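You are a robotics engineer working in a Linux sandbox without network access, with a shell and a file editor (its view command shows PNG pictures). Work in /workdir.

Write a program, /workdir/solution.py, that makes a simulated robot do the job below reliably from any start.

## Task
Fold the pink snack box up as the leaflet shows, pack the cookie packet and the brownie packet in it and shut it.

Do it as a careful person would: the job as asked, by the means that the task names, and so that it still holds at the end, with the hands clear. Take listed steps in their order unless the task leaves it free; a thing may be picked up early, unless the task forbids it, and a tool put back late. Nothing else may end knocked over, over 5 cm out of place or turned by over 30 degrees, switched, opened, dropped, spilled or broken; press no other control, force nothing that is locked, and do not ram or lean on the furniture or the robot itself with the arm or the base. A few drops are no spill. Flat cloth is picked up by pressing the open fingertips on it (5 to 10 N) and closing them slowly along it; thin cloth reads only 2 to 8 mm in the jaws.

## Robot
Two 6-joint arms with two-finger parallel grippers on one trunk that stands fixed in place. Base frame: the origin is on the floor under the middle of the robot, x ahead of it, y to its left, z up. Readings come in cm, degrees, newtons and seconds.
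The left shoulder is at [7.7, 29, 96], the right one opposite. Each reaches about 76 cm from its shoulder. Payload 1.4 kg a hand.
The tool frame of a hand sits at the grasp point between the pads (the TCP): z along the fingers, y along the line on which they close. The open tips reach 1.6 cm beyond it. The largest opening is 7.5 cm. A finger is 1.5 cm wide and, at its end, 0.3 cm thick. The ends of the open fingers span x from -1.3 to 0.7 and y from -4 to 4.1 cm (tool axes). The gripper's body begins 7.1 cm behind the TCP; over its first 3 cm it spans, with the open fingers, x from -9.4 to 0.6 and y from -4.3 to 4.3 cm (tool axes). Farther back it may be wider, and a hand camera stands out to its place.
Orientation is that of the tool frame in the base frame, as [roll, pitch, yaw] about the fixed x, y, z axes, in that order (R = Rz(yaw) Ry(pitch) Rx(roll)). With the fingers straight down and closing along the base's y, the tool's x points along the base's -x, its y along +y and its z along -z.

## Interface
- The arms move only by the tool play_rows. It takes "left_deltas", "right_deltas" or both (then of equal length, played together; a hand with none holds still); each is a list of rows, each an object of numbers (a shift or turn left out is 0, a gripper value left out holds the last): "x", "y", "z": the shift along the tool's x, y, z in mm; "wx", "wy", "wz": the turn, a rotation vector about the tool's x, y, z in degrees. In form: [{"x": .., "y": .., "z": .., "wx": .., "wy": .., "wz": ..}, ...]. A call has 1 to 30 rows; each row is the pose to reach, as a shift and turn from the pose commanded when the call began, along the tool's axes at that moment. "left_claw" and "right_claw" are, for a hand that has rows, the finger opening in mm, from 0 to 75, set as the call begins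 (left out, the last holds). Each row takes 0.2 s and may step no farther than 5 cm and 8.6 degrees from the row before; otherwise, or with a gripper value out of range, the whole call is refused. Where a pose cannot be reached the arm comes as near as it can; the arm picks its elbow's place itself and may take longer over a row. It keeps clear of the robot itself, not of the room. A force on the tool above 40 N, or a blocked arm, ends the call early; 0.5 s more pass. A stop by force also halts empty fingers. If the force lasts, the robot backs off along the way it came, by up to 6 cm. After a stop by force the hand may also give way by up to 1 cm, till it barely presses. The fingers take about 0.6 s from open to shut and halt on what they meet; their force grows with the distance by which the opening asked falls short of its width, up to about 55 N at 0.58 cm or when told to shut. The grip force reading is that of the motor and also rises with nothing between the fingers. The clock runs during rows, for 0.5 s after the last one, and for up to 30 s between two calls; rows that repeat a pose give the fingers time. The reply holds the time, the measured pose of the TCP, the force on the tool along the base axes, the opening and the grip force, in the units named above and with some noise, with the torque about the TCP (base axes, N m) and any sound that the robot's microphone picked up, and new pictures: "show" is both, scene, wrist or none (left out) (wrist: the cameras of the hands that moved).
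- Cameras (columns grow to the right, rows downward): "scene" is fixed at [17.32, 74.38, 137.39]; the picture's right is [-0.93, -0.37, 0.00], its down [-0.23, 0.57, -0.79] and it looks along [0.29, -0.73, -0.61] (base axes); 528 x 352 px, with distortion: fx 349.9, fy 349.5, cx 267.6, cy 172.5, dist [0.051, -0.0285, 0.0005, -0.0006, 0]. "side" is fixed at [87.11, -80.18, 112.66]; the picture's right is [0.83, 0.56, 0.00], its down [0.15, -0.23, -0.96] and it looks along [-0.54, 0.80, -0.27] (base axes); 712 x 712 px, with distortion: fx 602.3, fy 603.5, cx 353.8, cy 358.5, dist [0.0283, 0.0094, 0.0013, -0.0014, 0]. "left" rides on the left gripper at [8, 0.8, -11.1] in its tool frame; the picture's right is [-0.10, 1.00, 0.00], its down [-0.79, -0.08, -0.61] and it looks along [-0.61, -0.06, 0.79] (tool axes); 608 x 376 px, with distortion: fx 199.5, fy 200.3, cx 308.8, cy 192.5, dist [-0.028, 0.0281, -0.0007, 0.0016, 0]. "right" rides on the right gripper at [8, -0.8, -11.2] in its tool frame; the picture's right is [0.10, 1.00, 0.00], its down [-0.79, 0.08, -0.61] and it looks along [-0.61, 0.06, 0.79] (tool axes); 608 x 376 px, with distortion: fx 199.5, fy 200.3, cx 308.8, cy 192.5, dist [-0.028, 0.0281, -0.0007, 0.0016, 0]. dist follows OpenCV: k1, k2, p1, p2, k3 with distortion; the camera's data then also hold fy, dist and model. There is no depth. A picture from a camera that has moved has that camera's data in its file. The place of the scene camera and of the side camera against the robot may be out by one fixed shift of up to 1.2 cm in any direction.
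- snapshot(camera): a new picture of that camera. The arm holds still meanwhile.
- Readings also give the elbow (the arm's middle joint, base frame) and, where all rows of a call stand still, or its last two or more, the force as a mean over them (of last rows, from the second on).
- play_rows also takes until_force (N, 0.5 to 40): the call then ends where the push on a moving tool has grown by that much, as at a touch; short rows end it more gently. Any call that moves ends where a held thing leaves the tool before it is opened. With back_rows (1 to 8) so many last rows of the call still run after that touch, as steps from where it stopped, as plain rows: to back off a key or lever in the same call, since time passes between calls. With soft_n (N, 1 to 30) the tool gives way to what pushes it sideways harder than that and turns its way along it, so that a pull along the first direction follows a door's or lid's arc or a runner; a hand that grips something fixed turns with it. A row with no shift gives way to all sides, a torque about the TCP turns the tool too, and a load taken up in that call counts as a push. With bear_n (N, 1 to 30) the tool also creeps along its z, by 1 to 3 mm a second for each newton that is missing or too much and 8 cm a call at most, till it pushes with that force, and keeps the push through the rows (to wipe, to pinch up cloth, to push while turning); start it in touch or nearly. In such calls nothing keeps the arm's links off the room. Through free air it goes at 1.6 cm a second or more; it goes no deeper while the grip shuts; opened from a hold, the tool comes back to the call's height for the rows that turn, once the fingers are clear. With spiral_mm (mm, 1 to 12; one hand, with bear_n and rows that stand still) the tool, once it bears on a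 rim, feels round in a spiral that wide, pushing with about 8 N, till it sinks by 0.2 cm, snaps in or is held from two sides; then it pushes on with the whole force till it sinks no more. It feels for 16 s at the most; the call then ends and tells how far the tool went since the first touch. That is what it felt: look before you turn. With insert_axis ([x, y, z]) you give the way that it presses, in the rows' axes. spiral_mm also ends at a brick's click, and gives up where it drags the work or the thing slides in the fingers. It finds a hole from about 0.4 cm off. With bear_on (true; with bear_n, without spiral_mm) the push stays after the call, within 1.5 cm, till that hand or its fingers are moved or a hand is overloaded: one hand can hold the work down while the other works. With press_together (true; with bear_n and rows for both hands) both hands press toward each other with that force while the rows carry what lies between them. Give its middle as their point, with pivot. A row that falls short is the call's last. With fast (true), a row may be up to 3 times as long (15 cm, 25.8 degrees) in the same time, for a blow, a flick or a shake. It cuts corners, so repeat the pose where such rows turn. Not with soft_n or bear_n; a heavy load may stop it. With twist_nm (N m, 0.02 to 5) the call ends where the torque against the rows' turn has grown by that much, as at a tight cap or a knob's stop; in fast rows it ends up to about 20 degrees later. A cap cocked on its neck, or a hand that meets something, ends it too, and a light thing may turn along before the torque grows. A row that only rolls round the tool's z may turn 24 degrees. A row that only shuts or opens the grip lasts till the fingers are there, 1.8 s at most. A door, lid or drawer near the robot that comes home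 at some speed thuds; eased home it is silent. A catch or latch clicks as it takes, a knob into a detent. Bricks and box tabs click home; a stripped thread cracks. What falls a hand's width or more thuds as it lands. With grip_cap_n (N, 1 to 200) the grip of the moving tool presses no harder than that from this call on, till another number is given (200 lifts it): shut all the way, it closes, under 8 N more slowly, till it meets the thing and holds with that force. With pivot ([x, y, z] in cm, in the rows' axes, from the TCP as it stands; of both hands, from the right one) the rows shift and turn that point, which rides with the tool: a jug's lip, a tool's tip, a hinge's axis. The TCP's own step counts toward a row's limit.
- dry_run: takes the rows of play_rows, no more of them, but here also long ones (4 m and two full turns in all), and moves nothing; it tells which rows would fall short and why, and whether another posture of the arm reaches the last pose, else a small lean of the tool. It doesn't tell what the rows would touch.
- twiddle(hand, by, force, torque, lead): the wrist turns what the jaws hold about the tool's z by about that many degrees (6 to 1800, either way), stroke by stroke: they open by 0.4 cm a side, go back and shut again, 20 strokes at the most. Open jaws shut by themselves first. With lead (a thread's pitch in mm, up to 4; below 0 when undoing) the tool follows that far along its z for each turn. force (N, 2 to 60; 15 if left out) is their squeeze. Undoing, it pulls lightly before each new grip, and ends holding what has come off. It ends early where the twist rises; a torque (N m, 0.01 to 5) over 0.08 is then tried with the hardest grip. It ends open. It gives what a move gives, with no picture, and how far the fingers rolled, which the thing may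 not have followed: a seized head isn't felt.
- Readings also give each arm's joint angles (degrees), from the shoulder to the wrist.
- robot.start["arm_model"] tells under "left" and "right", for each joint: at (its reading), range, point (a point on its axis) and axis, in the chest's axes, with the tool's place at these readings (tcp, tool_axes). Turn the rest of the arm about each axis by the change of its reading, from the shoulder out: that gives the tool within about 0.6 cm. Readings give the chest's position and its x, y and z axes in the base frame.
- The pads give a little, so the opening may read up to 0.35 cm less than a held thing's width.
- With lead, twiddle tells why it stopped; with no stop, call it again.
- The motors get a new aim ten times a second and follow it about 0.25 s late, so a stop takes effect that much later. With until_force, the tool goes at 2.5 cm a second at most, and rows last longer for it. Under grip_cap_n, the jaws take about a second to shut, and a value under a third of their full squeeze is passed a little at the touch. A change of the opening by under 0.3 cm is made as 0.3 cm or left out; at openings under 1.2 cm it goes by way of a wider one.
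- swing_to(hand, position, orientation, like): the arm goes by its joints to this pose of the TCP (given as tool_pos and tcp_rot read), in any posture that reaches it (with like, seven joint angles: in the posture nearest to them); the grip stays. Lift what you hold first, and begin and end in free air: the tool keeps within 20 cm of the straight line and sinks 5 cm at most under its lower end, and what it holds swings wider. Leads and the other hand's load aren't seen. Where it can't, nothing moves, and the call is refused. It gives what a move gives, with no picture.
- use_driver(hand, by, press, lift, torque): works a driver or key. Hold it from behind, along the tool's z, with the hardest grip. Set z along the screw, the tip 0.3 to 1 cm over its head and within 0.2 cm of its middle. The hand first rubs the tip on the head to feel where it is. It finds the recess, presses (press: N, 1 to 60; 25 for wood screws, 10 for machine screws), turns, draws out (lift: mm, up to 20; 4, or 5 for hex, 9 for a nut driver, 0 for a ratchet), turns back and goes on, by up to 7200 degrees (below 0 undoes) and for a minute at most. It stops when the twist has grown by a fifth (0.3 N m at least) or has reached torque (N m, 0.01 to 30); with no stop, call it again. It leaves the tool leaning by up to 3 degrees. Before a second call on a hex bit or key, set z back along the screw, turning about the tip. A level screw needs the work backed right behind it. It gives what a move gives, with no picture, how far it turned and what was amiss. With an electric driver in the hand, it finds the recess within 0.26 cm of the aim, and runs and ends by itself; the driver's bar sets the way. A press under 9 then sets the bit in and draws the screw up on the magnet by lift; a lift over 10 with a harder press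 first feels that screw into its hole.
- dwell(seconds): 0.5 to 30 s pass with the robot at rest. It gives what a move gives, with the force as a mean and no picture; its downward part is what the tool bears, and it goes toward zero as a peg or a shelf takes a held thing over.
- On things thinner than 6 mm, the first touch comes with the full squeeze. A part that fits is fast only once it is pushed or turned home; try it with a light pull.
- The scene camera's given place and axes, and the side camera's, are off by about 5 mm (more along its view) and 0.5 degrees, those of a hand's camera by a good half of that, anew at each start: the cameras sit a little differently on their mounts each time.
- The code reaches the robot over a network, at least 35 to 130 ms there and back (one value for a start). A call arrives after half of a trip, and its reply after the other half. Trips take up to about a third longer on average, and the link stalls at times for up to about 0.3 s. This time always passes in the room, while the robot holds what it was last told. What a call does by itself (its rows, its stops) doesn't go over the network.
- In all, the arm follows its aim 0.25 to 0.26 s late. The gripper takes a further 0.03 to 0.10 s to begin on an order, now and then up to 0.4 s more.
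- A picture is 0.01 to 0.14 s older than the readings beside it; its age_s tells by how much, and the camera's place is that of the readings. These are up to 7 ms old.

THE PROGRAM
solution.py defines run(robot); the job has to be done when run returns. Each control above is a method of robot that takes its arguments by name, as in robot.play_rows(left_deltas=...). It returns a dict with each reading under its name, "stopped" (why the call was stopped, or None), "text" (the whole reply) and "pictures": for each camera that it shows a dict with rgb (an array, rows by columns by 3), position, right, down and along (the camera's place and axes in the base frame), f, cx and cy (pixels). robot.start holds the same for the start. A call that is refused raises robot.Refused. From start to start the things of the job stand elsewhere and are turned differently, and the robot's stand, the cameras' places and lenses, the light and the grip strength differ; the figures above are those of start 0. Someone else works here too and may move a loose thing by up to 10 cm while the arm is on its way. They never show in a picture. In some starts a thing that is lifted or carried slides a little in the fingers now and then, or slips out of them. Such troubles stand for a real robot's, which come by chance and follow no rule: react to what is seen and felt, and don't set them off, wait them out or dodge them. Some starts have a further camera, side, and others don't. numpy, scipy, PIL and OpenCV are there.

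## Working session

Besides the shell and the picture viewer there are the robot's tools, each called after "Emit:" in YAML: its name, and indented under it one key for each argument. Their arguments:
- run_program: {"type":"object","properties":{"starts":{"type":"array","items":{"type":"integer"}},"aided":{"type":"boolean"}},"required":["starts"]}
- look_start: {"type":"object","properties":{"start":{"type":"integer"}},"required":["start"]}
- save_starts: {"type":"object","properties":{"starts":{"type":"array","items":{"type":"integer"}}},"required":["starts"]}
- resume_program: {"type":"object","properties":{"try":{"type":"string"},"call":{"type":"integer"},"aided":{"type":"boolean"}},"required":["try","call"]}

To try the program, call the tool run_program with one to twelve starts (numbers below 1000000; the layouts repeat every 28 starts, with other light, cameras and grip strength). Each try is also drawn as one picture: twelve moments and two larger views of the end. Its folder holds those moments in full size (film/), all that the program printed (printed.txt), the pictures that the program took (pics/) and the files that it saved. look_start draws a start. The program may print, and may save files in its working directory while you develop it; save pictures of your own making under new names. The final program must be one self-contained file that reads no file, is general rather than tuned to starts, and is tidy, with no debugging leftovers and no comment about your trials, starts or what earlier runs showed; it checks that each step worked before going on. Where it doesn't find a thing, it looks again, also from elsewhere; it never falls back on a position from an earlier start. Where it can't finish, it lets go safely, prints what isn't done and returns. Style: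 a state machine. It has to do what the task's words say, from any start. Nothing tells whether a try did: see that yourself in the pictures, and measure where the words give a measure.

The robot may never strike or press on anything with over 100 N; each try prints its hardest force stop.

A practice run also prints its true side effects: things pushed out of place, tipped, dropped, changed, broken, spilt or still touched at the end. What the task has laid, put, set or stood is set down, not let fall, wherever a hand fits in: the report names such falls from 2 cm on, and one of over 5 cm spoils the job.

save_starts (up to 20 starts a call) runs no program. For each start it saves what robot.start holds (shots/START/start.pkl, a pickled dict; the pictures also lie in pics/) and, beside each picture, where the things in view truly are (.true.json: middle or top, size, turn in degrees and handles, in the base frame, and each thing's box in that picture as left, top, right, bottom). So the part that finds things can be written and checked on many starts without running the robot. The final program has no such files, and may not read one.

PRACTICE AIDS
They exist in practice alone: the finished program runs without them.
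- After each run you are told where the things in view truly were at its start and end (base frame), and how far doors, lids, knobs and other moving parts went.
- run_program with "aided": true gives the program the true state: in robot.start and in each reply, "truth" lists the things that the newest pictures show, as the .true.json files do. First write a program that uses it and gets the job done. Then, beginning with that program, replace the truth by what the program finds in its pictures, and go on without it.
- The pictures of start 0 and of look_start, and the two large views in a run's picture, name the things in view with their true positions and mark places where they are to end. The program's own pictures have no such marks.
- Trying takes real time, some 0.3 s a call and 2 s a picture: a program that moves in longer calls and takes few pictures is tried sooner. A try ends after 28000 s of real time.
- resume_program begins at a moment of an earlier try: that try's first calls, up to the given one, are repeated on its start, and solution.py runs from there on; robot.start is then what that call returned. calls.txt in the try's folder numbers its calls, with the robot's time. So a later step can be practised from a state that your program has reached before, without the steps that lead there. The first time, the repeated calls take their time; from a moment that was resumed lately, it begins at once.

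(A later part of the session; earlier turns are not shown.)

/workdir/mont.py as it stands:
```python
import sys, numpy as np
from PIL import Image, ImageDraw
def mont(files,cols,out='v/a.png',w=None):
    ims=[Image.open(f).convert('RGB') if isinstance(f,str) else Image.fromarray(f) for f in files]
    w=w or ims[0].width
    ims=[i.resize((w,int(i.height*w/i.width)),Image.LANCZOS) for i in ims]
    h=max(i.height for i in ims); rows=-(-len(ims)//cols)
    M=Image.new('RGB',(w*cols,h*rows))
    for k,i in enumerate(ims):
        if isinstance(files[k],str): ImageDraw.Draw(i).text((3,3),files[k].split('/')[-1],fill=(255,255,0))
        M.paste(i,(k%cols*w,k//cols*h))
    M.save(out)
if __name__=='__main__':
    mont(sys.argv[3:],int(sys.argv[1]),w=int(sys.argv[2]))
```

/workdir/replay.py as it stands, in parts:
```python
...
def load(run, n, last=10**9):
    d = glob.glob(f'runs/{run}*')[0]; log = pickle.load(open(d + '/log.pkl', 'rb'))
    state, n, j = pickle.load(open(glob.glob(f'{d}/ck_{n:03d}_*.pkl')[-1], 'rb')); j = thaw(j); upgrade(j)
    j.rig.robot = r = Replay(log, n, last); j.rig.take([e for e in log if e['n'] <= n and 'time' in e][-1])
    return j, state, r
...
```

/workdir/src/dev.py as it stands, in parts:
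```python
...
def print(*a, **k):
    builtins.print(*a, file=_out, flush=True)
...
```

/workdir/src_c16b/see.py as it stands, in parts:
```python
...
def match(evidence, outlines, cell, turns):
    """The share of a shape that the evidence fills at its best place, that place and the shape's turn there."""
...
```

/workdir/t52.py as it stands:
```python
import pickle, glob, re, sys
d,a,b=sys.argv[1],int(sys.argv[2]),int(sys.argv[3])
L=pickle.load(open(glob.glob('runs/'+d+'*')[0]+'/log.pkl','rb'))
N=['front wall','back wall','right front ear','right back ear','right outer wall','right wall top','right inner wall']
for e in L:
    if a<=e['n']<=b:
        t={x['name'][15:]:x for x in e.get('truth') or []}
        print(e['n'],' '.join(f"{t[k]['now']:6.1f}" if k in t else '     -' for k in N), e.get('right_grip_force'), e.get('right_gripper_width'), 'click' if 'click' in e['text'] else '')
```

```bash
cd /workdir && cat > t53.py <<'E'
import glob,re
# per lock: sequence after 'shut' of (tag,z,w,t,i)
for d in sorted(glob.glob('runs/03[7-9]_start*')+glob.glob('runs/04*_start*')):
    try: txt=open(d+'/out.txt').read().split('\n')
    except: continue
    st={}; seq=None; last=''
    for l in txt:
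        if ' look ' in l: continue
        for k,v in re.findall(r' (\w+)=(-?\d+)(?= |$)',l): st[k]=int(v)
        if l.startswith('side '): roll=re.findall(r"place=(-?\d+), tilt=(\d+)",l)[0]
        m=re.match(r'\d+ (roll 140|roll 1\d\d|shut|lock \d+) ([lr]) (\S+) F (\S+) w (\S+)',l)
        if m and (m[1].startswith('roll') and 'side' not in l):
            last=m; 
        if m and m[1]=='shut' and last and seq is None and st.get('o'+m[2].upper(),0)>60 and st.get('i'+m[2].upper(),0)>20 and not st.get('done'+m[2]):
            S=m[2].upper(); seq=[]
        if m and seq is not None and (m[1]=='shut' or m[1].startswith('lock')):
            seq.append(f"{m[1].replace('lock ','')}:z{m[3].split(',')[2]} w{float(m[5]):.1f} {st.get('t'+S)}/{st.get('i'+S)}")
        if seq is not None and l.startswith('==') and len(seq)>1:
            n=len(seq)
            print(d[5:8]+d[14:],S,roll,'n',n,' | '.join(seq[:3])); seq=None; st['done'+S.lower()]=1
E
python3 t53.py
```

```text
03856 R ('-1', '22') n 6 shut:z2.7 w2.0 95/66 | 200:z2.9 w0.9 69/111 | 6:z0.7 w1.0 84/96
03856 L ('-1', '22') n 6 shut:z2.7 w2.0 98/62 | 200:z3.0 w0.9 72/108 | 6:z1.1 w1.0 86/94
03858 R ('0', '22') n 6 shut:z2.8 w2.0 94/67 | 200:z2.9 w0.9 73/107 | 6:z0.7 w1.0 84/97
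03858 L ('-1', '22') n 6 shut:z2.8 w2.0 97/62 | 200:z2.9 w0.9 70/110 | 6:z1.1 w1.0 83/97
03859 R ('-1', '22') n 6 shut:z2.6 w2.0 93/68 | 200:z2.8 w0.8 68/112 | 6:z0.8 w1.0 83/97
03859 L ('-1', '22') n 6 shut:z2.8 w2.0 96/65 | 200:z2.8 w0.9 73/107 | 6:z1.1 w1.0 84/96
03860 R ('0', '22') n 10 shut:z3.1 w1.9 97/63 | 200:z3.1 w1.6 82/83 | 6:z2.9 w1.6 84/82
03860 L ('-1', '22') n 10 shut:z2.9 w1.9 95/66 | 200:z3.1 w1.4 78/91 | 6:z2.2 w1.5 77/93
03863 R ('0', '22') n 6 shut:z2.9 w1.9 91/71 | 200:z3.0 w0.9 69/111 | 6:z0.7 w1.0 84/97
03863 L ('-1', '22') n 10 shut:z3.0 w1.9 98/62 | 200:z3.0 w1.5 84/81 | 6:z2.2 w1.8 84/82
03867 R ('0', '22') n 14 shut:z3.0 w1.9 95/65 | 200:z3.1 w1.5 79/87 | 6:z2.7 w1.6 82/85
03867 L ('-1', '22') n 10 shut:z2.9 w1.9 97/63 | 200:z2.9 w1.5 83/82 | 6:z2.5 w1.7 83/83
03868 R ('0', '22') n 6 shut:z2.6 w1.5 75/95 | 200:z2.7 w0.8 68/112 | 6:z0.5 w0.9 80/100
03868 L ('0', '22') n 10 shut:z2.9 w1.9 95/65 | 200:z2.9 w1.6 84/82 | 6:z2.0 w1.8 83/83
03870 R ('0', '22') n 6 shut:z2.7 w1.9 92/70 | 200:z2.9 w0.9 69/111 | 6:z0.5 w1.0 85/96
03870 L ('-1', '22') n 6 shut:z3.0 w1.9 96/64 | 200:z3.0 w1.3 72/100 | 6:z1.2 w1.0 81/99
03873 R ('-1', '30') n 6 shut:z2.8 w1.9 90/72 | 200:z2.9 w0.8 69/111 | 6:z0.5 w0.9 86/95
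03873 L ('-1', '22') n 6 shut:z3.1 w1.8 91/71 | 200:z3.2 w0.8 70/110 | 6:z1.3 w1.0 84/96
03879 R ('0', '22') n 10 shut:z3.1 w1.8 93/68 | 200:z3.1 w1.6 82/83 | 6:z2.5 w1.6 84/81
03879 L ('0', '22') n 6 shut:z2.9 w2.0 93/68 | 200:z2.9 w0.9 70/109 | 6:z0.7 w1.0 83/97
039100 R ('0', '22') n 6 shut:z2.7 w2.0 95/66 | 200:z2.9 w0.9 70/111 | 6:z0.7 w1.0 86/95
039100 L ('-1', '22') n 14 shut:z3.0 w1.9 98/62 | 200:z3.0 w1.6 90/73 | 6:z2.6 w1.8 90/73
039102 R ('0', '22') n 6 shut:z2.6 w1.8 87/76 | 200:z2.7 w0.9 71/110 | 6:z1.1 w1.0 83/97
039106 R ('-1', '22') n 6 shut:z2.9 w1.9 95/65 | 200:z3.2 w0.9 70/110 | 6:z0.5 w1.0 84/96
039106 L ('-1', '22') n 6 shut:z2.8 w2.4 90/71 | 200:z2.7 w0.9 70/110 | 6:z1.7 w1.1 80/100
039110 R ('-1', '22') n 12 shut:z2.7 w1.4 73/98 | 200:z2.8 w0.9 68/112 | 6:z2.4 w0.9 68/112
039111 R ('0', '22') n 6 shut:z2.9 w1.9 94/67 | 200:z3.2 w0.9 69/111 | 6:z1.0 w1.0 85/96
039111 L ('-1', '22') n 10 shut:z3.0 w1.9 97/63 | 200:z3.1 w1.5 82/84 | 6:z2.2 w1.7 83/84
03990 R ('-1', '22') n 10 shut:z3.1 w1.8 92/69 | 200:z3.1 w1.5 79/88 | 6:z2.8 w1.5 80/87
03990 L ('0', '22') n 10 shut:z2.8 w1.9 96/64 | 200:z2.8 w1.6 84/82 | 6:z2.6 w1.7 83/83
03992 R ('-1', '30') n 14 shut:z3.0 w1.9 94/67 | 200:z3.1 w1.5 78/89 | 6:z2.7 w1.6 80/87
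03992 L ('-1', '22') n 10 shut:z2.9 w1.9 94/67 | 200:z2.9 w1.4 75/93 | 6:z2.4 w1.5 77/92
03994 R ('0', '22') n 6 shut:z2.8 w2.0 94/66 | 200:z3.0 w0.9 70/110 | 6:z0.5 w0.9 85/96
03994 L ('-1', '22') n 6 shut:z2.6 w1.9 92/69 | 200:z2.5 w0.9 70/111 | 6:z1.2 w0.9 83/98
03997 R ('0', '22') n 10 shut:z3.3 w1.8 98/62 | 200:z3.4 w1.4 84/81 | 6:z2.7 w1.6 85/80
03997 L ('-1', '22') n 6 shut:z2.8 w2.0 97/62 | 200:z3.0 w0.9 70/110 | 6:z1.3 w1.0 84/96
040113 R ('0', '22') n 22 shut:z2.6 w0.9 69/111 | 25:z2.6 w0.8 69/111 | 6:z2.1 w0.8 69/111
040117 R ('0', '22') n 14 shut:z2.9 w1.9 96/64 | 200:z3.1 w1.2 72/99 | 6:z2.2 w1.4 73/99
040117 L ('-1', '22') n 10 shut:z2.6 w2.1 96/64 | 200:z2.6 w1.5 76/91 | 6:z2.0 w1.7 79/89
040121 R ('0', '22') n 22 shut:z2.6 w1.1 65/111 | 200:z2.6 w0.8 65/115 | 6:z0.6 w0.9 69/111
040124 R ('-1', '22') n 6 shut:z2.6 w1.9 92/70 | 200:z2.8 w0.8 70/110 | 6:z0.6 w0.9 86/95
040124 L ('0', '30') n 10 shut:z2.7 w2.0 92/69 | 200:z2.7 w1.5 75/93 | 6:z2.0 w1.6 78/91
040127 R ('-1', '22') n 14 shut:z3.2 w1.8 98/62 | 200:z3.2 w1.5 83/82 | 6:z2.6 w1.7 85/80
040127 L ('-1', '22') n 6 shut:z2.8 w2.0 94/66 | 200:z3.0 w0.8 69/111 | 6:z1.3 w1.0 84/96
040130 R ('0', '22') n 6 shut:z2.7 w2.0 96/64 | 200:z3.0 w0.9 70/110 | 6:z0.6 w0.9 85/95
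040130 L ('-1', '22') n 6 shut:z2.6 w1.9 93/68 | 200:z2.7 w0.9 72/108 | 6:z1.3 w0.9 84/97
040131 R ('-1', '22') n 14 shut:z3.1 w1.8 93/69 | 200:z3.2 w1.5 84/81 | 6:z2.7 w1.6 84/81
040131 L ('-1', '22') n 10 shut:z2.9 w1.9 93/67 | 200:z2.9 w1.4 77/90 | 6:z2.3 w1.6 80/87
040132 R ('0', '22') n 6 shut:z3.0 w1.8 90/73 | 200:z3.2 w0.9 70/110 | 6:z1.1 w1.0 84/96
040132 L ('-1', '22') n 6 shut:z2.4 w2.0 94/67 | 200:z2.4 w0.8 70/110 | 6:z1.6 w0.9 83/97
040133 R ('0', '22') n 6 shut:z2.7 w2.0 93/68 | 200:z2.9 w0.8 69/111 | 6:z0.8 w1.0 85/95
040133 L ('-1', '22') n 10 shut:z2.8 w1.9 95/65 | 200:z2.8 w1.4 74/95 | 6:z1.9 w1.6 76/94
040136 R ('0', '22') n 6 shut:z2.7 w2.0 94/67 | 200:z2.9 w0.8 69/111 | 6:z0.5 w0.9 86/95
040136 L ('-1', '22') n 6 shut:z2.6 w2.1 95/65 | 200:z2.6 w0.8 71/109 | 6:z1.2 w0.9 85/96
040137 R ('-1', '22') n 6 shut:z2.6 w2.0 92/70 | 200:z2.8 w0.8 69/111 | 6:z0.9 w1.0 85/95
040137 L ('-1', '22') n 6 shut:z2.7 w2.0 92/69 | 200:z2.8 w0.8 69/111 | 6:z1.3 w1.0 85/96
040138 R ('-1', '30') n 6 shut:z2.5 w2.1 94/66 | 200:z2.7 w0.8 70/110 | 6:z0.5 w0.9 87/94
040138 L ('-1', '22') n 6 shut:z2.8 w2.0 93/68 | 200:z2.8 w0.8 70/111 | 6:z1.1 w0.9 84/96
042140 R ('0', '30') n 6 shut:z2.6 w2.1 94/66 | 200:z2.8 w0.9 69/111 | 6:z0.8 w0.9 84/97
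042140 L ('-1', '22') n 6 shut:z2.7 w2.1 95/66 | 200:z2.9 w0.9 70/110 | 6:z1.1 w0.9 85/95
042141 R ('-1', '22') n 6 shut:z2.8 w1.9 88/74 | 200:z2.9 w0.8 70/111 | 6:z0.4 w0.9 86/95
042141 L ('-1', '22') n 10 shut:z2.7 w1.9 91/71 | 200:z2.7 w1.3 71/101 | 6:z1.7 w1.4 72/101
042142 R ('-1', '22') n 6 shut:z2.7 w2.0 93/68 | 200:z2.9 w0.9 72/108 | 6:z0.6 w1.0 85/96
042142 L ('-1', '22') n 6 shut:z2.8 w2.0 93/68 | 200:z2.9 w0.9 74/106 | 6:z0.9 w0.9 84/96
042143 R ('-1', '22') n 10 shut:z3.0 w1.9 98/62 | 200:z3.0 w1.6 88/76 | 6:z2.5 w1.8 88/76
042143 L ('-1', '22') n 6 shut:z2.7 w2.0 94/67 | 200:z2.9 w0.8 69/111 | 6:z0.8 w0.9 86/95
042144 R ('-1', '22') n 6 shut:z2.8 w2.0 96/65 | 200:z3.0 w0.9 71/109 | 6:z1.1 w1.0 84/96
042147 R ('-1', '22') n 6 shut:z2.7 w2.0 95/65 | 200:z2.9 w0.8 70/110 | 6:z1.0 w0.9 85/96
042147 L ('-1', '22') n 6 shut:z2.7 w2.0 94/66 | 200:z2.9 w0.8 72/109 | 6:z1.3 w0.9 84/96
042149 R ('0', '30') n 6 shut:z2.8 w2.0 95/65 | 200:z3.0 w0.8 69/111 | 6:z1.0 w1.0 85/95
042149 L ('-1', '22') n 10 shut:z2.9 w2.0 94/66 | 200:z2.9 w1.3 73/97 | 6:z2.0 w1.4 73/99
042151 R ('-1', '22') n 22 shut:z3.2 w1.8 97/63 | 200:z3.3 w1.6 88/74 | 6:z3.0 w1.7 90/72
042154 R ('-1', '22') n 10 shut:z3.4 w1.8 97/62 | 200:z3.4 w1.6 89/72 | 6:z2.9 w1.7 92/69
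042154 L ('-1', '22') n 6 shut:z2.9 w2.0 94/66 | 200:z3.0 w0.8 69/111 | 6:z1.2 w0.9 86/95
042157 R ('-1', '22') n 6 shut:z2.7 w1.8 89/74 | 200:z2.9 w0.9 70/110 | 6:z0.7 w1.0 83/97
042157 L ('-1', '22') n 6 shut:z2.8 w1.9 90/71 | 200:z3.0 w0.9 70/110 | 6:z1.1 w0.9 85/96
042159 R ('-1', '22') n 10 shut:z3.2 w1.8 93/68 | 200:z3.3 w1.4 78/89 | 6:z2.4 w1.6 81/86
042159 L ('-1', '22') n 10 shut:z2.8 w1.9 93/68 | 200:z2.8 w1.3 72/98 | 6:z1.5 w1.6 74/97
042163 R ('-1', '22') n 22 shut:z3.6 w1.5 98/61 | 200:z3.6 w1.3 95/66 | 6:z2.9 w1.4 95/66
```

```bash
cd /workdir && cat > t54.py <<'E'
import glob,re,pickle
for d in sorted(glob.glob('runs/039_start1*')+glob.glob('runs/04*_start*')):
    try: txt=open(d+'/out.txt').read().split('\n'); L={e['n']:e for e in pickle.load(open(d+'/log.pkl','rb'))}
    except: continue
    st={}; seq=[]
    for l in txt:
        if ' look ' in l: continue
        for k,v in re.findall(r' (\w+)=(-?\d+)(?= |$)',l): st[k]=int(v)
        m=re.match(r'(\d+) lock (\d+) ([lr]) (\S+) F (\S+) w (\S+)',l)
        if m:
            S=m[3].upper(); side={'L':'left','R':'right'}[S]
            seq.append(f"{m[2]}>{L[int(m[1])][side+'_grip_force']:.0f} z{m[4].split(',')[2]} w{float(m[6]):.2f} {st.get('t'+S)}")
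        if l.startswith('==') and seq:
            if len(seq)>5: print(d[5:8]+d[14:],S,' | '.join(seq[:-3][:14]))
            seq=[]
E
python3 t54.py; python3 t52.py 042_start151 207 216
```

```text
039100 L 200>49 z3.0 w1.65 90 | 6>9 z2.6 w1.83 90 | 25>23 z2.6 w1.74 89 | 25>7 z2.7 w1.83 89 | 200>46 z2.9 w1.23 73 | 10>13 z2.1 w1.26 72 | 25>22 z2.2 w1.20 71 | 25>0 z2.6 w1.80 71 | 200>53 z2.6 w0.87 72 | 4>5 z1.7 w0.96 82
039102 L 25>25 z2.3 w0.26 0 | 6>8 z1.6 w0.30 0 | 25>22 z1.7 w0.26 0 | 25>0 z2.4 w1.75 0 | 200>59 z2.4 w0.23 0 | 10>11 z1.3 w0.30 0 | 25>22 z1.5 w0.26 0 | 25>0 z2.5 w1.75 0
039102 L 200>6 z5.7 w0.10 0 | 6>0 z5.6 w0.00 0 | 25>1 z5.6 w0.00 0 | 25>0 z5.0 w1.82 0 | 200>44 z5.1 w0.00 0 | 10>6 z5.7 w0.30 0 | 25>0 z5.7 w0.03 0 | 25>1 z5.1 w1.85 0
039106 L 25>26 z2.4 w0.26 1 | 6>8 z1.6 w0.29 1 | 25>23 z1.7 w0.26 1 | 25>0 z2.8 w1.86 1 | 200>50 z2.8 w0.22 1 | 10>9 z1.0 w0.29 1 | 25>23 z1.2 w0.26 1 | 25>0 z2.7 w1.76 1
039110 R 200>32 z2.8 w0.86 68 | 6>33 z2.4 w0.86 68 | 25>33 z2.6 w0.86 68 | 25>1 z3.0 w1.79 62 | 200>55 z3.0 w0.83 66 | 10>12 z1.5 w0.93 68 | 25>24 z1.7 w0.90 69 | 25>1 z2.5 w1.79 62
039111 L 200>55 z3.1 w1.48 82 | 6>8 z2.2 w1.72 83 | 25>22 z2.3 w1.62 81 | 25>2 z2.7 w1.78 82 | 200>55 z2.8 w0.86 70 | 10>12 z1.6 w0.95 84
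040113 R 25>34 z2.6 w0.85 69 | 6>34 z2.1 w0.85 69 | 25>34 z2.3 w0.85 69 | 25>1 z2.7 w1.78 64 | 200>51 z2.9 w0.84 64 | 10>9 z0.4 w0.92 66 | 25>24 z0.7 w0.87 66 | 25>0 z2.9 w1.78 63 | 200>51 z3.0 w0.82 65 | 4>5 z0.8 w0.96 69 | 25>22 z1.0 w0.89 69 | 25>1 z2.5 w1.81 60 | 200>51 z2.5 w0.82 60 | 8>10 z0.7 w0.97 61
040117 R 200>49 z3.1 w1.25 72 | 6>9 z2.2 w1.40 73 | 25>21 z2.2 w0.90 70 | 25>1 z2.7 w1.79 72 | 200>50 z2.7 w0.86 70 | 10>11 z1.1 w0.94 69 | 25>24 z1.1 w0.90 69 | 25>0 z3.0 w1.79 70 | 200>40 z3.2 w0.86 68 | 4>7 z2.0 w0.97 82
040117 L 200>41 z2.6 w1.52 76 | 6>8 z2.0 w1.68 79 | 25>21 z2.1 w1.48 74 | 25>2 z2.4 w1.79 78 | 200>46 z2.5 w0.86 75 | 10>12 z1.4 w0.94 82
040121 R 200>51 z2.6 w0.84 65 | 6>6 z0.6 w0.93 69 | 25>24 z0.7 w0.87 69 | 25>1 z2.2 w1.80 59 | 200>55 z2.2 w0.84 60 | 10>12 z0.9 w0.93 61 | 25>24 z1.1 w0.87 61 | 25>1 z2.5 w1.80 56 | 200>55 z2.5 w0.81 61 | 4>6 z1.1 w0.93 64 | 25>24 z1.2 w0.87 64 | 25>1 z2.4 w1.80 56 | 200>55 z2.3 w0.81 57 | 8>6 z0.5 w0.96 60
040124 L 200>46 z2.7 w1.48 75 | 6>9 z2.0 w1.65 78 | 25>21 z2.1 w1.30 70 | 25>1 z2.3 w1.84 75 | 200>38 z2.3 w0.85 73 | 10>14 z1.7 w0.93 81
040127 R 200>58 z3.2 w1.52 83 | 6>10 z2.6 w1.66 85 | 25>22 z2.8 w1.60 82 | 25>8 z3.0 w1.68 84 | 200>54 z3.0 w1.32 76 | 10>13 z2.3 w1.40 75 | 25>23 z2.6 w1.32 74 | 25>1 z2.9 w1.84 74 | 200>58 z3.0 w0.86 70 | 4>6 z1.7 w0.96 82
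040131 R 200>50 z3.2 w1.54 84 | 6>8 z2.7 w1.61 84 | 25>22 z3.0 w1.54 83 | 25>5 z3.0 w1.70 84 | 200>44 z2.9 w1.43 79 | 10>12 z2.4 w1.45 78 | 25>22 z2.8 w1.40 77 | 25>1 z2.8 w1.82 77 | 200>50 z2.9 w0.87 70 | 4>7 z2.2 w0.99 81
040131 L 200>44 z2.9 w1.45 77 | 6>8 z2.3 w1.63 80 | 25>22 z2.4 w1.47 75 | 25>1 z2.5 w1.79 78 | 200>47 z2.6 w0.85 72 | 10>11 z1.5 w0.94 82
040133 L 200>46 z2.8 w1.41 74 | 6>8 z1.9 w1.62 76 | 25>25 z1.8 w0.87 70 | 25>2 z2.6 w1.80 74 | 200>55 z2.7 w0.84 70 | 10>12 z1.6 w0.93 84
042141 L 200>44 z2.7 w1.26 71 | 6>7 z1.7 w1.40 72 | 25>24 z1.8 w0.88 70 | 25>2 z2.2 w1.81 72 | 200>51 z2.2 w0.85 70 | 10>11 z1.4 w0.94 83
042143 R 200>52 z3.0 w1.62 88 | 6>10 z2.5 w1.76 88 | 25>22 z2.7 w1.70 87 | 25>5 z3.1 w1.76 89 | 200>56 z3.2 w0.86 69 | 10>12 z1.2 w0.94 83
042149 L 200>50 z2.9 w1.33 73 | 6>8 z2.0 w1.44 73 | 25>27 z1.9 w0.89 77 | 25>0 z2.3 w1.78 78 | 200>55 z2.3 w0.85 78 | 10>12 z1.5 w0.93 82
042151 R 200>53 z3.3 w1.59 88 | 6>10 z3.0 w1.68 90 | 25>20 z3.1 w1.63 88 | 25>6 z3.1 w1.74 90 | 200>50 z3.1 w1.52 83 | 10>14 z2.8 w1.56 84 | 25>21 z3.1 w1.53 83 | 25>2 z3.0 w1.72 84 | 200>56 z3.0 w1.29 74 | 4>7 z2.8 w1.34 74 | 25>22 z2.9 w1.27 73 | 25>1 z3.1 w1.78 75 | 200>39 z3.1 w0.87 69 | 8>39 z2.8 w0.87 69
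042154 R 200>51 z3.4 w1.60 89 | 6>10 z2.9 w1.69 92 | 25>24 z3.2 w1.63 89 | 25>2 z3.1 w1.61 80 | 200>54 z3.2 w0.86 71 | 10>13 z1.5 w0.95 85
042159 R 200>45 z3.3 w1.44 78 | 6>8 z2.4 w1.63 81 | 25>22 z2.6 w1.48 75 | 25>2 z2.9 w1.81 80 | 200>50 z2.8 w0.85 74 | 10>11 z0.9 w0.96 86
042159 L 200>42 z2.8 w1.33 72 | 6>6 z1.5 w1.55 74 | 25>24 z1.6 w0.89 74 | 25>0 z2.6 w1.78 76 | 200>50 z2.6 w0.85 78 | 10>10 z1.1 w0.93 83
042163 R 200>55 z3.6 w1.32 95 | 6>11 z2.9 w1.41 95 | 25>26 z3.3 w1.36 95 | 25>2 z3.2 w1.72 96 | 200>50 z3.1 w1.43 95 | 10>13 z2.3 w1.54 94 | 25>26 z2.9 w1.50 94 | 25>2 z3.4 w1.85 93 | 200>52 z3.3 w1.36 92 | 4>7 z2.8 w1.47 92 | 25>23 z3.1 w1.41 89 | 25>2 z3.3 w1.85 88 | 200>55 z3.2 w1.36 90 | 8>11 z2.5 w1.45 90
207   86.6   86.6   89.4   89.4   88.4   76.6   86.9 1.7 1.79 
208   86.5   86.6   89.4   89.4   88.4   76.6   86.8 1.6 1.79 
209   86.5   86.4   89.6   89.6   90.0   69.3  110.7 39.2 0.87 
210   86.4   86.4   89.6   89.6   90.0   69.4  110.6 38.6 0.87 
211   86.4   86.4   89.6   89.6   90.0   69.4  110.6 39.0 0.87 
212   86.4   86.4   89.4   89.4   88.5   70.3   93.9 1.4 1.78 
213   91.6   86.4   89.5   89.4   88.6   70.7   93.6 0.8 1.78 
214   91.7   86.4   89.5   89.4   88.5   70.7   93.2 1.2 1.78 
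215   91.7   86.4   89.6   89.6   90.0   68.6  111.4 39.1 0.86 
216   91.7   86.4   89.6   89.6   90.0   69.0  111.0 38.2 0.86 
```

```bash
cd /workdir && awk '/-> lock_side/{c++} c>=1{print substr($0,1,190)}' runs/042_start144/out.txt | sed -n 8,45p; echo; echo "--- a normal one"; awk '/-> lock_side/{c++} c>=1{print substr($0,1,190)}' runs/042_start147/out.txt | sed -n 8,26p; grep -h "^side Roll(flap='innerL'" runs/042*/out.txt | sort | uniq -c;  grep -h "^side Roll(flap='innerR'" runs/042*/out.txt | sort | uniq -c
```

```text
== 198 t614 c234 -> fold_side F=88 B=88 efR=90 ebR=90 oR=90 tR=84 iR=96 wR=1 efL=95 ebL=92 oL=1 tL=1 co=59.7,-16.3,77.6,149 br=52.1,-11.8,77.6,149 box=40.2,5.4,-95,t1,z76.4
side Roll(flap='innerL', place=0, tilt=30, camera=-1, lean=22) 50
200 look  l 0.68 n139 d 1.1,0.3,0.6  
202 carried r 8.4,-1.7,3.3 F 1,-0,1 w 0.86 box=40.3,5.8,-94,t10,z77.8
203 under l -17.6,0.1,-3.0 F 0,-0,-0 w 0.0 
204 carried r 9.4,-1.9,3.4 F -1,0,-0 w 0.86 oL=10 tL=5 iL=4 box=40.3,4.7,-95,t2,z76.4
206 outer l -9.6,-0.3,9.7 F 1,-0,0 w 0.0 tR=85 iR=95 oL=77 tL=6 iL=5 wL=60 box=40.3,4.7,-95,t1,z76.3
208 look  r+l 0.77 n237 d 1.0,0.4,0.2 tL=3/6 
209 roll 25 l -8.6,-0.3,9.4 F 5,1,-3 w 2.48 oL=91 tL=5 iL=3 wL=92 box=40.4,4.7,-95
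210 roll 50 l -8.0,-0.0,8.7 F 7,2,-6 w 4.09 ebL=93 tL=8 iL=5 wL=112 box=40.5,4.4,-95
211 roll 75 l -7.8,0.3,7.6 F 7,2,-10 w 5.21 ebL=95 tL=16 iL=8 wL=139
212 roll 100 l -8.2,0.6,6.5 F 6,4,-14 w 5.45 efL=97 ebL=97 tL=21 wL=146
213 roll 122 l -8.1,0.7,6.3 F 5,8,-21 w 4.55 ebL=96 tL=29 iL=-1 wL=147
214 roll 140 l -8.2,0.7,5.9 F 4,9,-24 w 3.46 efL=96 tL=37 iL=-5 wL=152
215 shut l -8.1,1.4,6.5 F 3,10,-23 w 0.0 ebL=93 oL=90 tL=22 iL=-1 wL=133
== 215 t670 c264 -> lock_side F=88 efR=90 ebR=90 oR=90 tR=85 iR=95 efL=96 ebL=93 oL=90 tL=22 iL=-1 wL=133 co=59.7,-16.3,77.6,149 br=52.1,-11.8,77.6,149 box=40.5,4.4,-95
216 lock 25 l -8.1,1.4,6.5 F 3,10,-23 w 0.0 ebL=92
Setback in lock_side: a side wall has slipped from the fingers
== 218 t674 c264 -> take_stock F=88 efR=90 ebR=90 oR=90 tR=86 iR=95 efL=95 ebL=92 oL=86 tL=20 iL=2 wL=114 co=59.7,-16.3,77.6,149 br=52.1,-11.8,77.6,149 box=40.5,4.4,-95
224 look  s 0.75 n46 d 0.9,0.4,1.2 efL=98 ebL=96 oL=59 tL=3/17 
226 look  r 0.84 n235 d 0.8,0.3,1.0 ebL=92 oL=53 tL=9 iL=7 
229 look  l 0.83 n105 d 1.0,0.2,0.6 oL=136/51 tL=10/17 iL=7/1 
stock {'front': 88, 'back': 87, 'ear_fR': 90, 'ear_bR': 90, 'outerR': 90, 'topR': 84, 'innerR': 96, 'ear_fL': 95, 'ear_bL': 91, 'outerL': 136, 'topL': 10, 'innerL': 7}
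 plan plan_grip r cost 21.9 worst 2/3 21.0 strain 5.2 ball 64 gap -1.7 tuck [29 62 44 87 98 31]
route right lack 0.35
232 look  r 0.26 n179 d 2.2,-2.9,-1.4 oL=136 tL=10 iL=7 
Setback in take_stock: the box is not as it should be
== 233 t795 c380 -> take_stock F=88 B=88 lid=-1 efR=90 ebR=90 oR=90 tR=85 iR=94 wR=-1 wL=85 co=59.7,-16.3,77.6,149 br=52.1,-11.8,77.6,149 box=37.0,9.8,-103,t35,z79.7
route right lack 0.05
238 look  s 0.87 n75 d 0.9,0.4,1.4 wR=2/-1 ebL=95/92 oL=57/50 tL=4/17 
240 look  r 0.73 n139 d 0.8,0.3,0.5 wR=2/-1 ebL=95 oL=55 tL=5 
243 look  l 0.86 n190 d 0.8,0.1,0.2 tL=7/17 iL=10/1 
stock {'front': 88, 'back': 87, 'ear_fR': 90, 'ear_bR': 90, 'outerR': 90, 'topR': 84, 'innerR': 96, 'ear_fL': 95, 'ear_bL': 92, 'outerL': 52, 'topL': 7, 'innerL': 10}
 plan plan_grip r cost 137.2 worst 1/3 136.3 strain 129.2 ball 70 gap -0.7 wingR [  35   51   71   69  104 -166]
246 look  r 0.90 n102 d 0.8,0.2,0.6 efL=95 oL=52 tL=7 iL=9 
251 round r 10.5,0.3,8.5 F 2,-2,-9 w 3.56 lid=0 box=39.7,8.6,-72
252 shut r 10.5,0.3,8.5 F 2,-2,-9 w 0.0 
Setback in take_stock: the fingers have missed the card

--- a normal one
== 188 t508 c163 -> fold_side F=87 B=88 efR=90 ebR=90 oR=90 tR=85 iR=96 wR=1 efL=94 ebL=90 oL=1 co=48.5,-18.0,77.6,72 br=51.2,-9.6,77.6,72 box=40.3,8.4,-96,t1,z76.4
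side Roll(flap='innerL', place=-1, tilt=22, camera=-1, lean=22) 50
190 look  l 0.86 n142 d -0.4,0.6,0.5  
192 carried r 9.1,-2.3,3.5 F 0,0,1 w 0.86 box=40.1,8.2,-96,t9,z77.6
193 under l -17.6,-0.8,-2.5 F 1,1,-1 w 0.0 
194 carried r 9.2,-2.0,4.0 F -1,1,-2 w 0.84 oL=11 tL=6 iL=5 box=40.5,7.9,-96,t1,z76.8
196 outer l -9.6,-0.7,10.1 F 1,-0,-1 w 0.0 tR=86 iR=95 oL=77 tL=7 iL=6 box=40.4,7.9,-96,t1,z76.3
198 look  r+l 0.83 n279 d -0.3,0.4,-0.2  
199 roll 25 l -7.0,-1.3,9.7 F 1,-0,-0 w 2.5 oL=90 tL=18 iL=13 box=40.5,7.9,-96,t1,z76.2
200 roll 50 l -5.2,-1.3,8.7 F 1,-0,-2 w 4.2 tL=43 iL=14
201 roll 75 l -4.1,-1.4,6.6 F -1,-1,-0 w 5.29 tL=72 iL=12
202 roll 100 l -4.5,-1.4,4.9 F -1,0,-2 w 5.61 oL=86 tL=94 iL=14
203 roll 122 l -5.4,-1.4,3.6 F -1,0,-2 w 4.6 F=88 efL=89 oL=88 tL=95 iL=33 box=40.5,8.0,-96
204 roll 140 l -6.3,-1.3,2.7 F -1,0,-2 w 3.65 ebL=89 oL=89 tL=98 iL=46 box=40.6,8.1,-96
205 shut l -7.9,-1.2,2.7 F -0,1,-1 w 1.99 efL=90 ebL=90 tL=94 iL=66
== 205 t543 c175 -> lock_side F=88 efR=90 ebR=90 oR=90 tR=86 iR=95 efL=90 ebL=90 oL=89 tL=94 iL=66 co=48.5,-18.0,77.6,72 br=51.2,-9.6,77.6,72 box=40.6,8.1,-96
206 lock 200 l -8.2,-1.3,2.9 F -0,1,-3 w 0.84 F=87 oL=90 tL=72 iL=109
207   >> heard: click, click
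207 lock 6 l -8.2,-1.5,1.3 F -1,-1,-8 w 0.94 tL=84 iL=96
      9 side Roll(flap='innerL', place=-1, tilt=22, camera=-1, lean=22) 50
      1 side Roll(flap='innerL', place=0, tilt=30, camera=-1, lean=22) 50
      2 side Roll(flap='innerR', place=-1, tilt=22, camera=-1, lean=22) 32
      2 side Roll(flap='innerR', place=-1, tilt=22, camera=-1, lean=22) 40
      6 side Roll(flap='innerR', place=-1, tilt=22, camera=-1, lean=22) 50
      2 side Roll(flap='innerR', place=0, tilt=30, camera=-1, lean=22) 50
```

```bash
cd /workdir && ls runs/042_start144/ | grep -E "^o(19|20)"; python3 mont.py 2 700 runs/042_start144/o200_left.jpg runs/042_start144/o208_left.jpg runs/042_start144/o208_right.jpg runs/042_start147/o190_left.jpg
```

```text
o200_left.jpg
o208_left.jpg
o208_right.jpg
```

View /workdir/v/a.png

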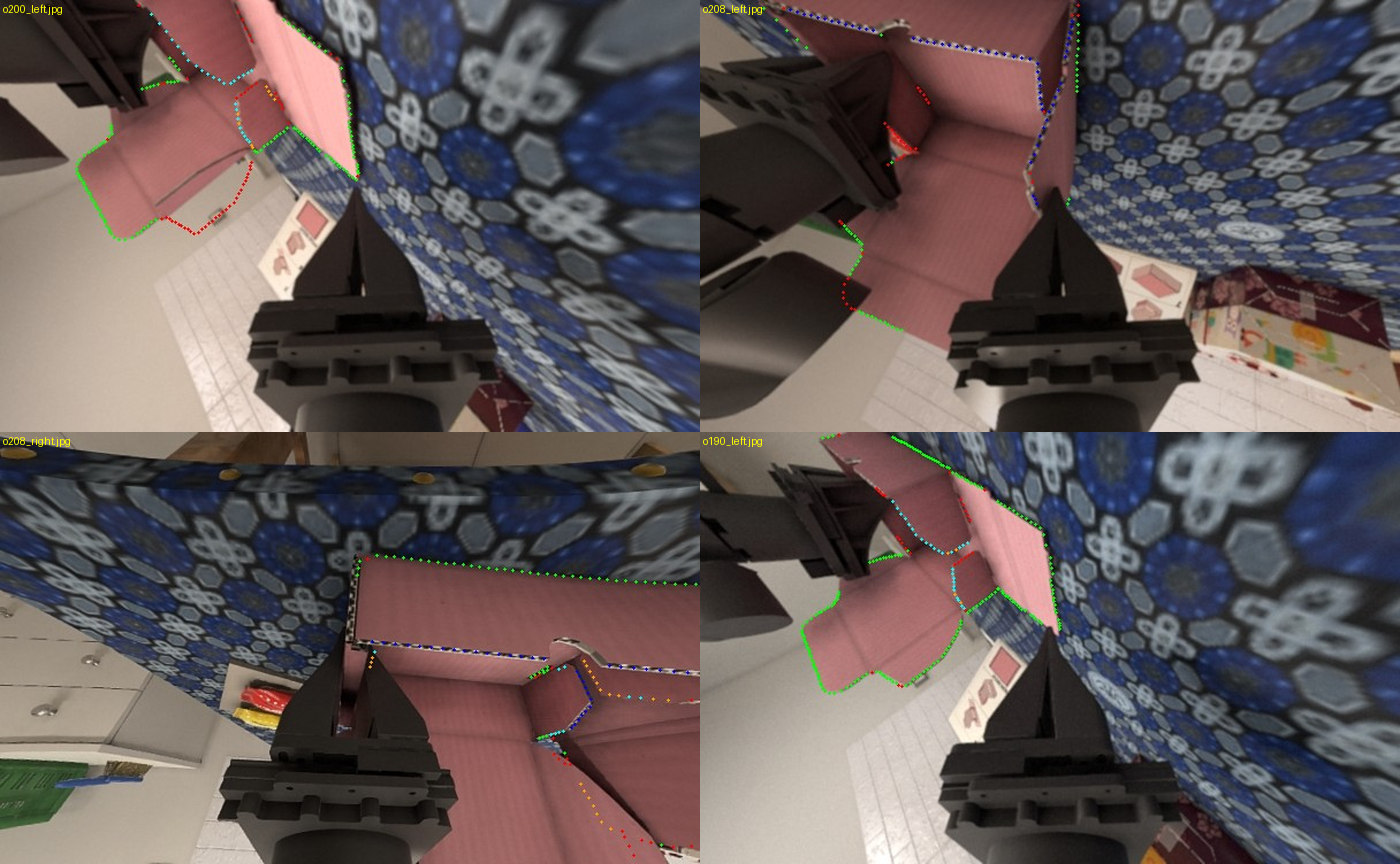

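```bash
cd /workdir && awk '/-> lock_side/{exit} {print substr($0,1,150)}' runs/042_start144/out.txt | awk '/-> prop_lid/{on=1} on' | grep -v "^[0-9]* roll" | head -75; python3 - <<'E'
import pickle
L=pickle.load(open('/workdir/runs/042_start144/log.pkl','rb'))
print([(e['n'],round(t['now'])) for e in L for t in e.get('truth') or [] if 'left lid wing' in t['name'] and e['n']<210 and (e['call']=='snapshot' or abs(t['now'])>3)])
E
```

```text
== 54 t116 c25 -> prop_lid F=-1 efL=86 co=59.7,-16.3,77.6,149 br=52.1,-11.8,77.6,149 box=43.1,12.1,-103
 plan prop_lid r cost 4.7 worst 12/30 1.6 strain 0.0 ball 20 gap -0.1 other [ 15  72  54   8 139  49]
56 carried l -8.7,-9.2,4.1 F 0,-1,2 w 0.2 F=-4 efL=84 box=42.3,12.0,-103,t11,z78.6
57 under r 8.7,18.4,-5.1 F -1,-1,-0 w 7.0 F=-2 wR=1 box=42.2,12.1,-103,t12,z78.7
58 carried l -8.6,-9.5,4.2 F 0,2,-3 w 0.2 F=3 B=2 lid=1 wR=2 efL=92 oL=2 tL=1 iL=1 box=42.0,12.3,-103,t8,z78.1
59 carried l -10.5,-9.2,3.9 F 1,0,-1 w 0.2 F=2 efL=69 box=41.7,11.9,-107,t9,z78.5
63 look  l 0.79 n116 d 0.9,-0.1,0.6  tip 7/9
== 64 t138 c28 -> raise_front F=1 B=2 lid=1 wR=2 efL=55 oL=1 tL=1 iL=1 co=59.7,-16.3,77.6,149 br=52.1,-11.8,77.6,149 box=41.6,11.8,-106,t9,z78.2
66 press l -3.2,-9.2,-0.6 F -1,-2,-11 w 0.0 F=9 B=5 lid=3 efR=1 wR=4 box=41.7,11.9,-105,t9,z77.2
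68 tipped 88 r 10.0,-3.0,22.6 F 1,-1,0 w 7.0 F=85 B=7 lid=4 wR=2 box=36.3,13.3,-105,t85,z82.3
73 look  l 0.85 n112 d 0.8,0.1,0.4  tip 6/8
== 74 t179 c41 -> raise_back F=35 efR=1 oR=1 wR=2 efL=55 oL=1 co=59.7,-16.3,77.6,149 br=52.1,-11.8,77.6,149 box=41.8,12.0,-105,t7,z77.1
77 press l -4.6,-1.2,-0.7 F -1,-1,-13 w 0.0 B=10 lid=6 wR=9 box=42.0,12.0,-104
78 look  l 0.83 n151 d 0.7,0.2,-0.2  
 plan raise_back r cost 6.8 worst 0/16 5.3 strain 0.0 ball 20 gap -1.0 other [ 15  68  66  -3 139  57]
80 forked r 8.7,0.7,10.6 F 0,-2,0 w 7.03 B=114 wR=4 box=42.1,12.0,-104
85 look  l 0.86 n122 d 0.8,0.2,-0.1  
== 86 t220 c55 -> set_back F=35 B=61 lid=1 efR=1 oR=1 wR=2 efL=55 oL=1 co=59.7,-16.3,77.6,149 br=52.1,-11.8,77.6,149 box=42.1,12.0,-104
91 press l -15.5,1.5,0.2 F 0,0,-14 w 0.0 oL=0 tL=0 iL=0
 plan set_back r cost 4.0 worst 2/18 1.0 strain 0.0 ball 44 gap 0.2 wingR [ 19  66  55  27 150  49]
94 half r 6.1,2.8,3.0 F -1,-2,-3 w 0.0 B=135 oR=0 wR=1
96 held r 5.8,3.6,1.6 F -1,-4,-14 w 0.0 B=143 lid=2 ebR=-14 ebL=-14
99 look  r 0.86 n118 d 0.6,0.2,0.4  
== 100 t286 c80 -> take_front F=35 B=83 lid=1 wR=1 efL=55 tL=-1 iL=1 co=59.7,-16.3,77.6,149 br=52.1,-11.8,77.6,149 box=42.1,12.0,-104
102 look  r 0.95 n128 d 0.6,0.2,0.2  
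104 scooped r 4.5,-6.1,5.2 F -1,3,-2 w 4.55 F=63
105 shut r 4.4,-5.7,5.4 F -1,3,-3 w 0.23 F=89 B=82 box=42.3,11.9,-104
109 look  l+r 0.88 n215 d 0.8,0.1,0.7  
== 110 t302 c83 -> fold_ears F=89 B=82 efR=1 efL=55 tL=-1 iL=1 co=59.7,-16.3,77.6,149 br=52.1,-11.8,77.6,149 box=42.3,11.9,-104
112 look  l 0.96 n96 d 0.9,0.2,0.8  
114 swept l -4.5,5.0,3.1 F 0,1,-1 w 0.0 F=91 B=81 lid=0 oR=2 ebL=8 oL=-1 tL=1 wL=58 box=42.4,11.1,-106,t1,z76.3
118 look  l 0.81 n167 d 0.8,0.3,0.3  
118 rest l -12.3,-1.4,12.0 F 0,2,-2 w 0.0 F=90 oR=1 box=42.4,11.2,-105,t1,z76.3
 plan fold_ear l cost 4.2 worst 24/25 1.2 strain 0.0 ball 71 gap 0.7 other [ -3  39 113   8  61 -98]
120 look  l 0.77 n94 d 1.2,0.2,0.9 lid=22 
122 swept l -4.7,4.4,2.6 F 0,1,-0 w 0.0 B=74 ebL=158 box=42.4,11.4,-104,t1,z76.2
126 look  l 0.84 n123 d 1.0,0.0,0.2 lid=22 
126 rest l -16.6,2.6,9.1 F -0,0,-0 w 0.0 ebL=92
128 look  l 0.83 n126 d 0.7,-0.0,0.0 lid=22 
130 swept l -4.6,-4.6,2.4 F 0,0,-1 w 0.0 efL=164 box=42.5,11.5,-104
134 look  l 0.87 n203 d 0.6,0.1,-0.4 B=67/74 lid=8 wR=99 
134 rest l -12.7,-1.8,11.3 F -0,0,0 w 0.0 efL=96
== 135 t449 c173 -> hand_over F=90 B=74 efR=1 oR=1 efL=95 ebL=92 tL=1 iL=1 wL=58 co=59.7,-16.3,77.6,149 br=52.1,-11.8,77.6,149 box=42.5,11.5,-104
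137 look  l 0.73 n151 d 0.6,0.1,-0.4 wR=102 
140 round l -4.0,-5.9,4.2 F 0,-0,-0 w 2.61 box=42.5,11.6,-104
141 shut l -3.9,-6.0,4.2 F 0,-0,0 w 0.23 box=42.6,11.5,-104
142 look  l 0.81 n96 d 0.6,-0.0,-0.5 wR=102 
== 146 t466 c175 -> fold_ears F=90 B=74 efR=1 oR=1 efL=95 ebL=92 tL=1 iL=1 co=59.7,-16.3,77.6,149 br=52.1,-11.8,77.6,149 box=42.6,11.5,-104
148 look  r 0.82 n133 d 0.7,0.2,-0.2 lid=-4 wR=111/1 
150 swept r 4.8,5.7,3.5 F -2,0,-1 w 0.0 B=64 ebR=155 box=42.7,11.5,-103
154 look  r 0.73 n159 d 0.7,0.1,0.2 B=66/64 lid=-4/0 wR=112/1 
154 rest r 11.1,3.4,13.1 F -0,-0,0 w 0.0 ebR=90
156 look  r 0.80 n124 d 0.6,0.2,0.3 B=66/64 lid=-4 wR=111 
158 swept r 4.8,-3.9,2.6 F -1,-1,-1 w 0.0 efR=160
162 look  r 0.77 n218 d 0.9,0.1,0.9 efL=99/95 
162 rest r 15.4,0.5,8.6 F 0,0,0 w 0.0 efR=93 box=42.7,11.5,-104
== 163 t544 c218 -> square_back F=90 B=64 efR=93 ebR=90 oR=1 wR=1 efL=95 ebL=92 tL=1 co=59.7,-16.3,77.6,149 br=52.1,-11.8,77.6,149 box=42.7,11.5,-104
166 squared r 6.1,6.7,11.4 F -0,-1,-0 w 0.0 B=90
167 left r 6.0,9.8,11.0 F 0,-0,0 w 0.0 B=84
== 167 t557 c220 -> fold_side F=90 B=84 efR=93 ebR=90 wR=1 efL=95 ebL=92 tL=1 wL=58 co=59.7,-16.3,77.6,149 br=52.1,-11.8,77.6,149 box=42.7,11.5,-104
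way [  44.   12. -103.] -> [ 41.   6. -96.] 3.0 0.4
side Roll(flap='innerR', place=-1, tilt=22, camera=-1, lean=22) 50
169 look  r 0.79 n158 d 0.9,0.1,0.8 ebR=90 efL=99/95 
171 carried l -3.8,-6.6,4.3 F 0,0,0 w 0.23 F=89 B=83 oL=8 box=42.5,11.3,-104,t10,z77.8
172 under r 17.7,-0.5,-2.4 F -4,0,-2 w 0.0 oL=9
173 carried l -3.7,-6.3,4.4 F -0,-0,-1 w 0.23 F=88 B=82 oR=13 tR=7 iR=6 oL=1 box=42.7,11.3,-104,t1,z76.3
175 outer r 9.6,-0.6,9.8 F -1,-0,0 w 0.0 F=89 oR=82 box=42.9,11.4,-104
177 look  l+r 0.80 n282 d 0.8,0.1,0.2  
179 carried l -4.0,-5.7,4.4 F 0,-1,-0 w 0.23 F=87 B=81 oR=89 tR=5 iR=4 box=40.9,6.0,-95,t1,z76.3
182 look  l+r 0.74 n261 d 0.9,0.1,0.7 oR=83/89 
189 shut r 7.6,-0.9,2.8 F 1,0,-0 w 1.98 efR=89 ebR=90 tR=96 iR=65
[(21, 0), (45, 0), (50, 0), (53, 0), (63, 0), (73, 0), (99, 0), (102, 0), (108, 0), (109, 0), (112, 0), (114, 58), (115, 58), (116, 58), (117, 58), (118, 58), (119, 58), (120, 58), (121, 58), (122, 58), (123, 58), (124, 58), (125, 58), (126, 58), (127, 58), (128, 58), (129, 58), (130, 58), (131, 58), (132, 58), (133, 58), (134, 58), (135, 58), (136, 58), (137, 58), (138, 58), (139, 58), (166, 58), (167, 58), (168, 58), (169, 58), (170, 58), (171, 58), (206, 60), (207, 60), (208, 60), (209, 92)]
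```

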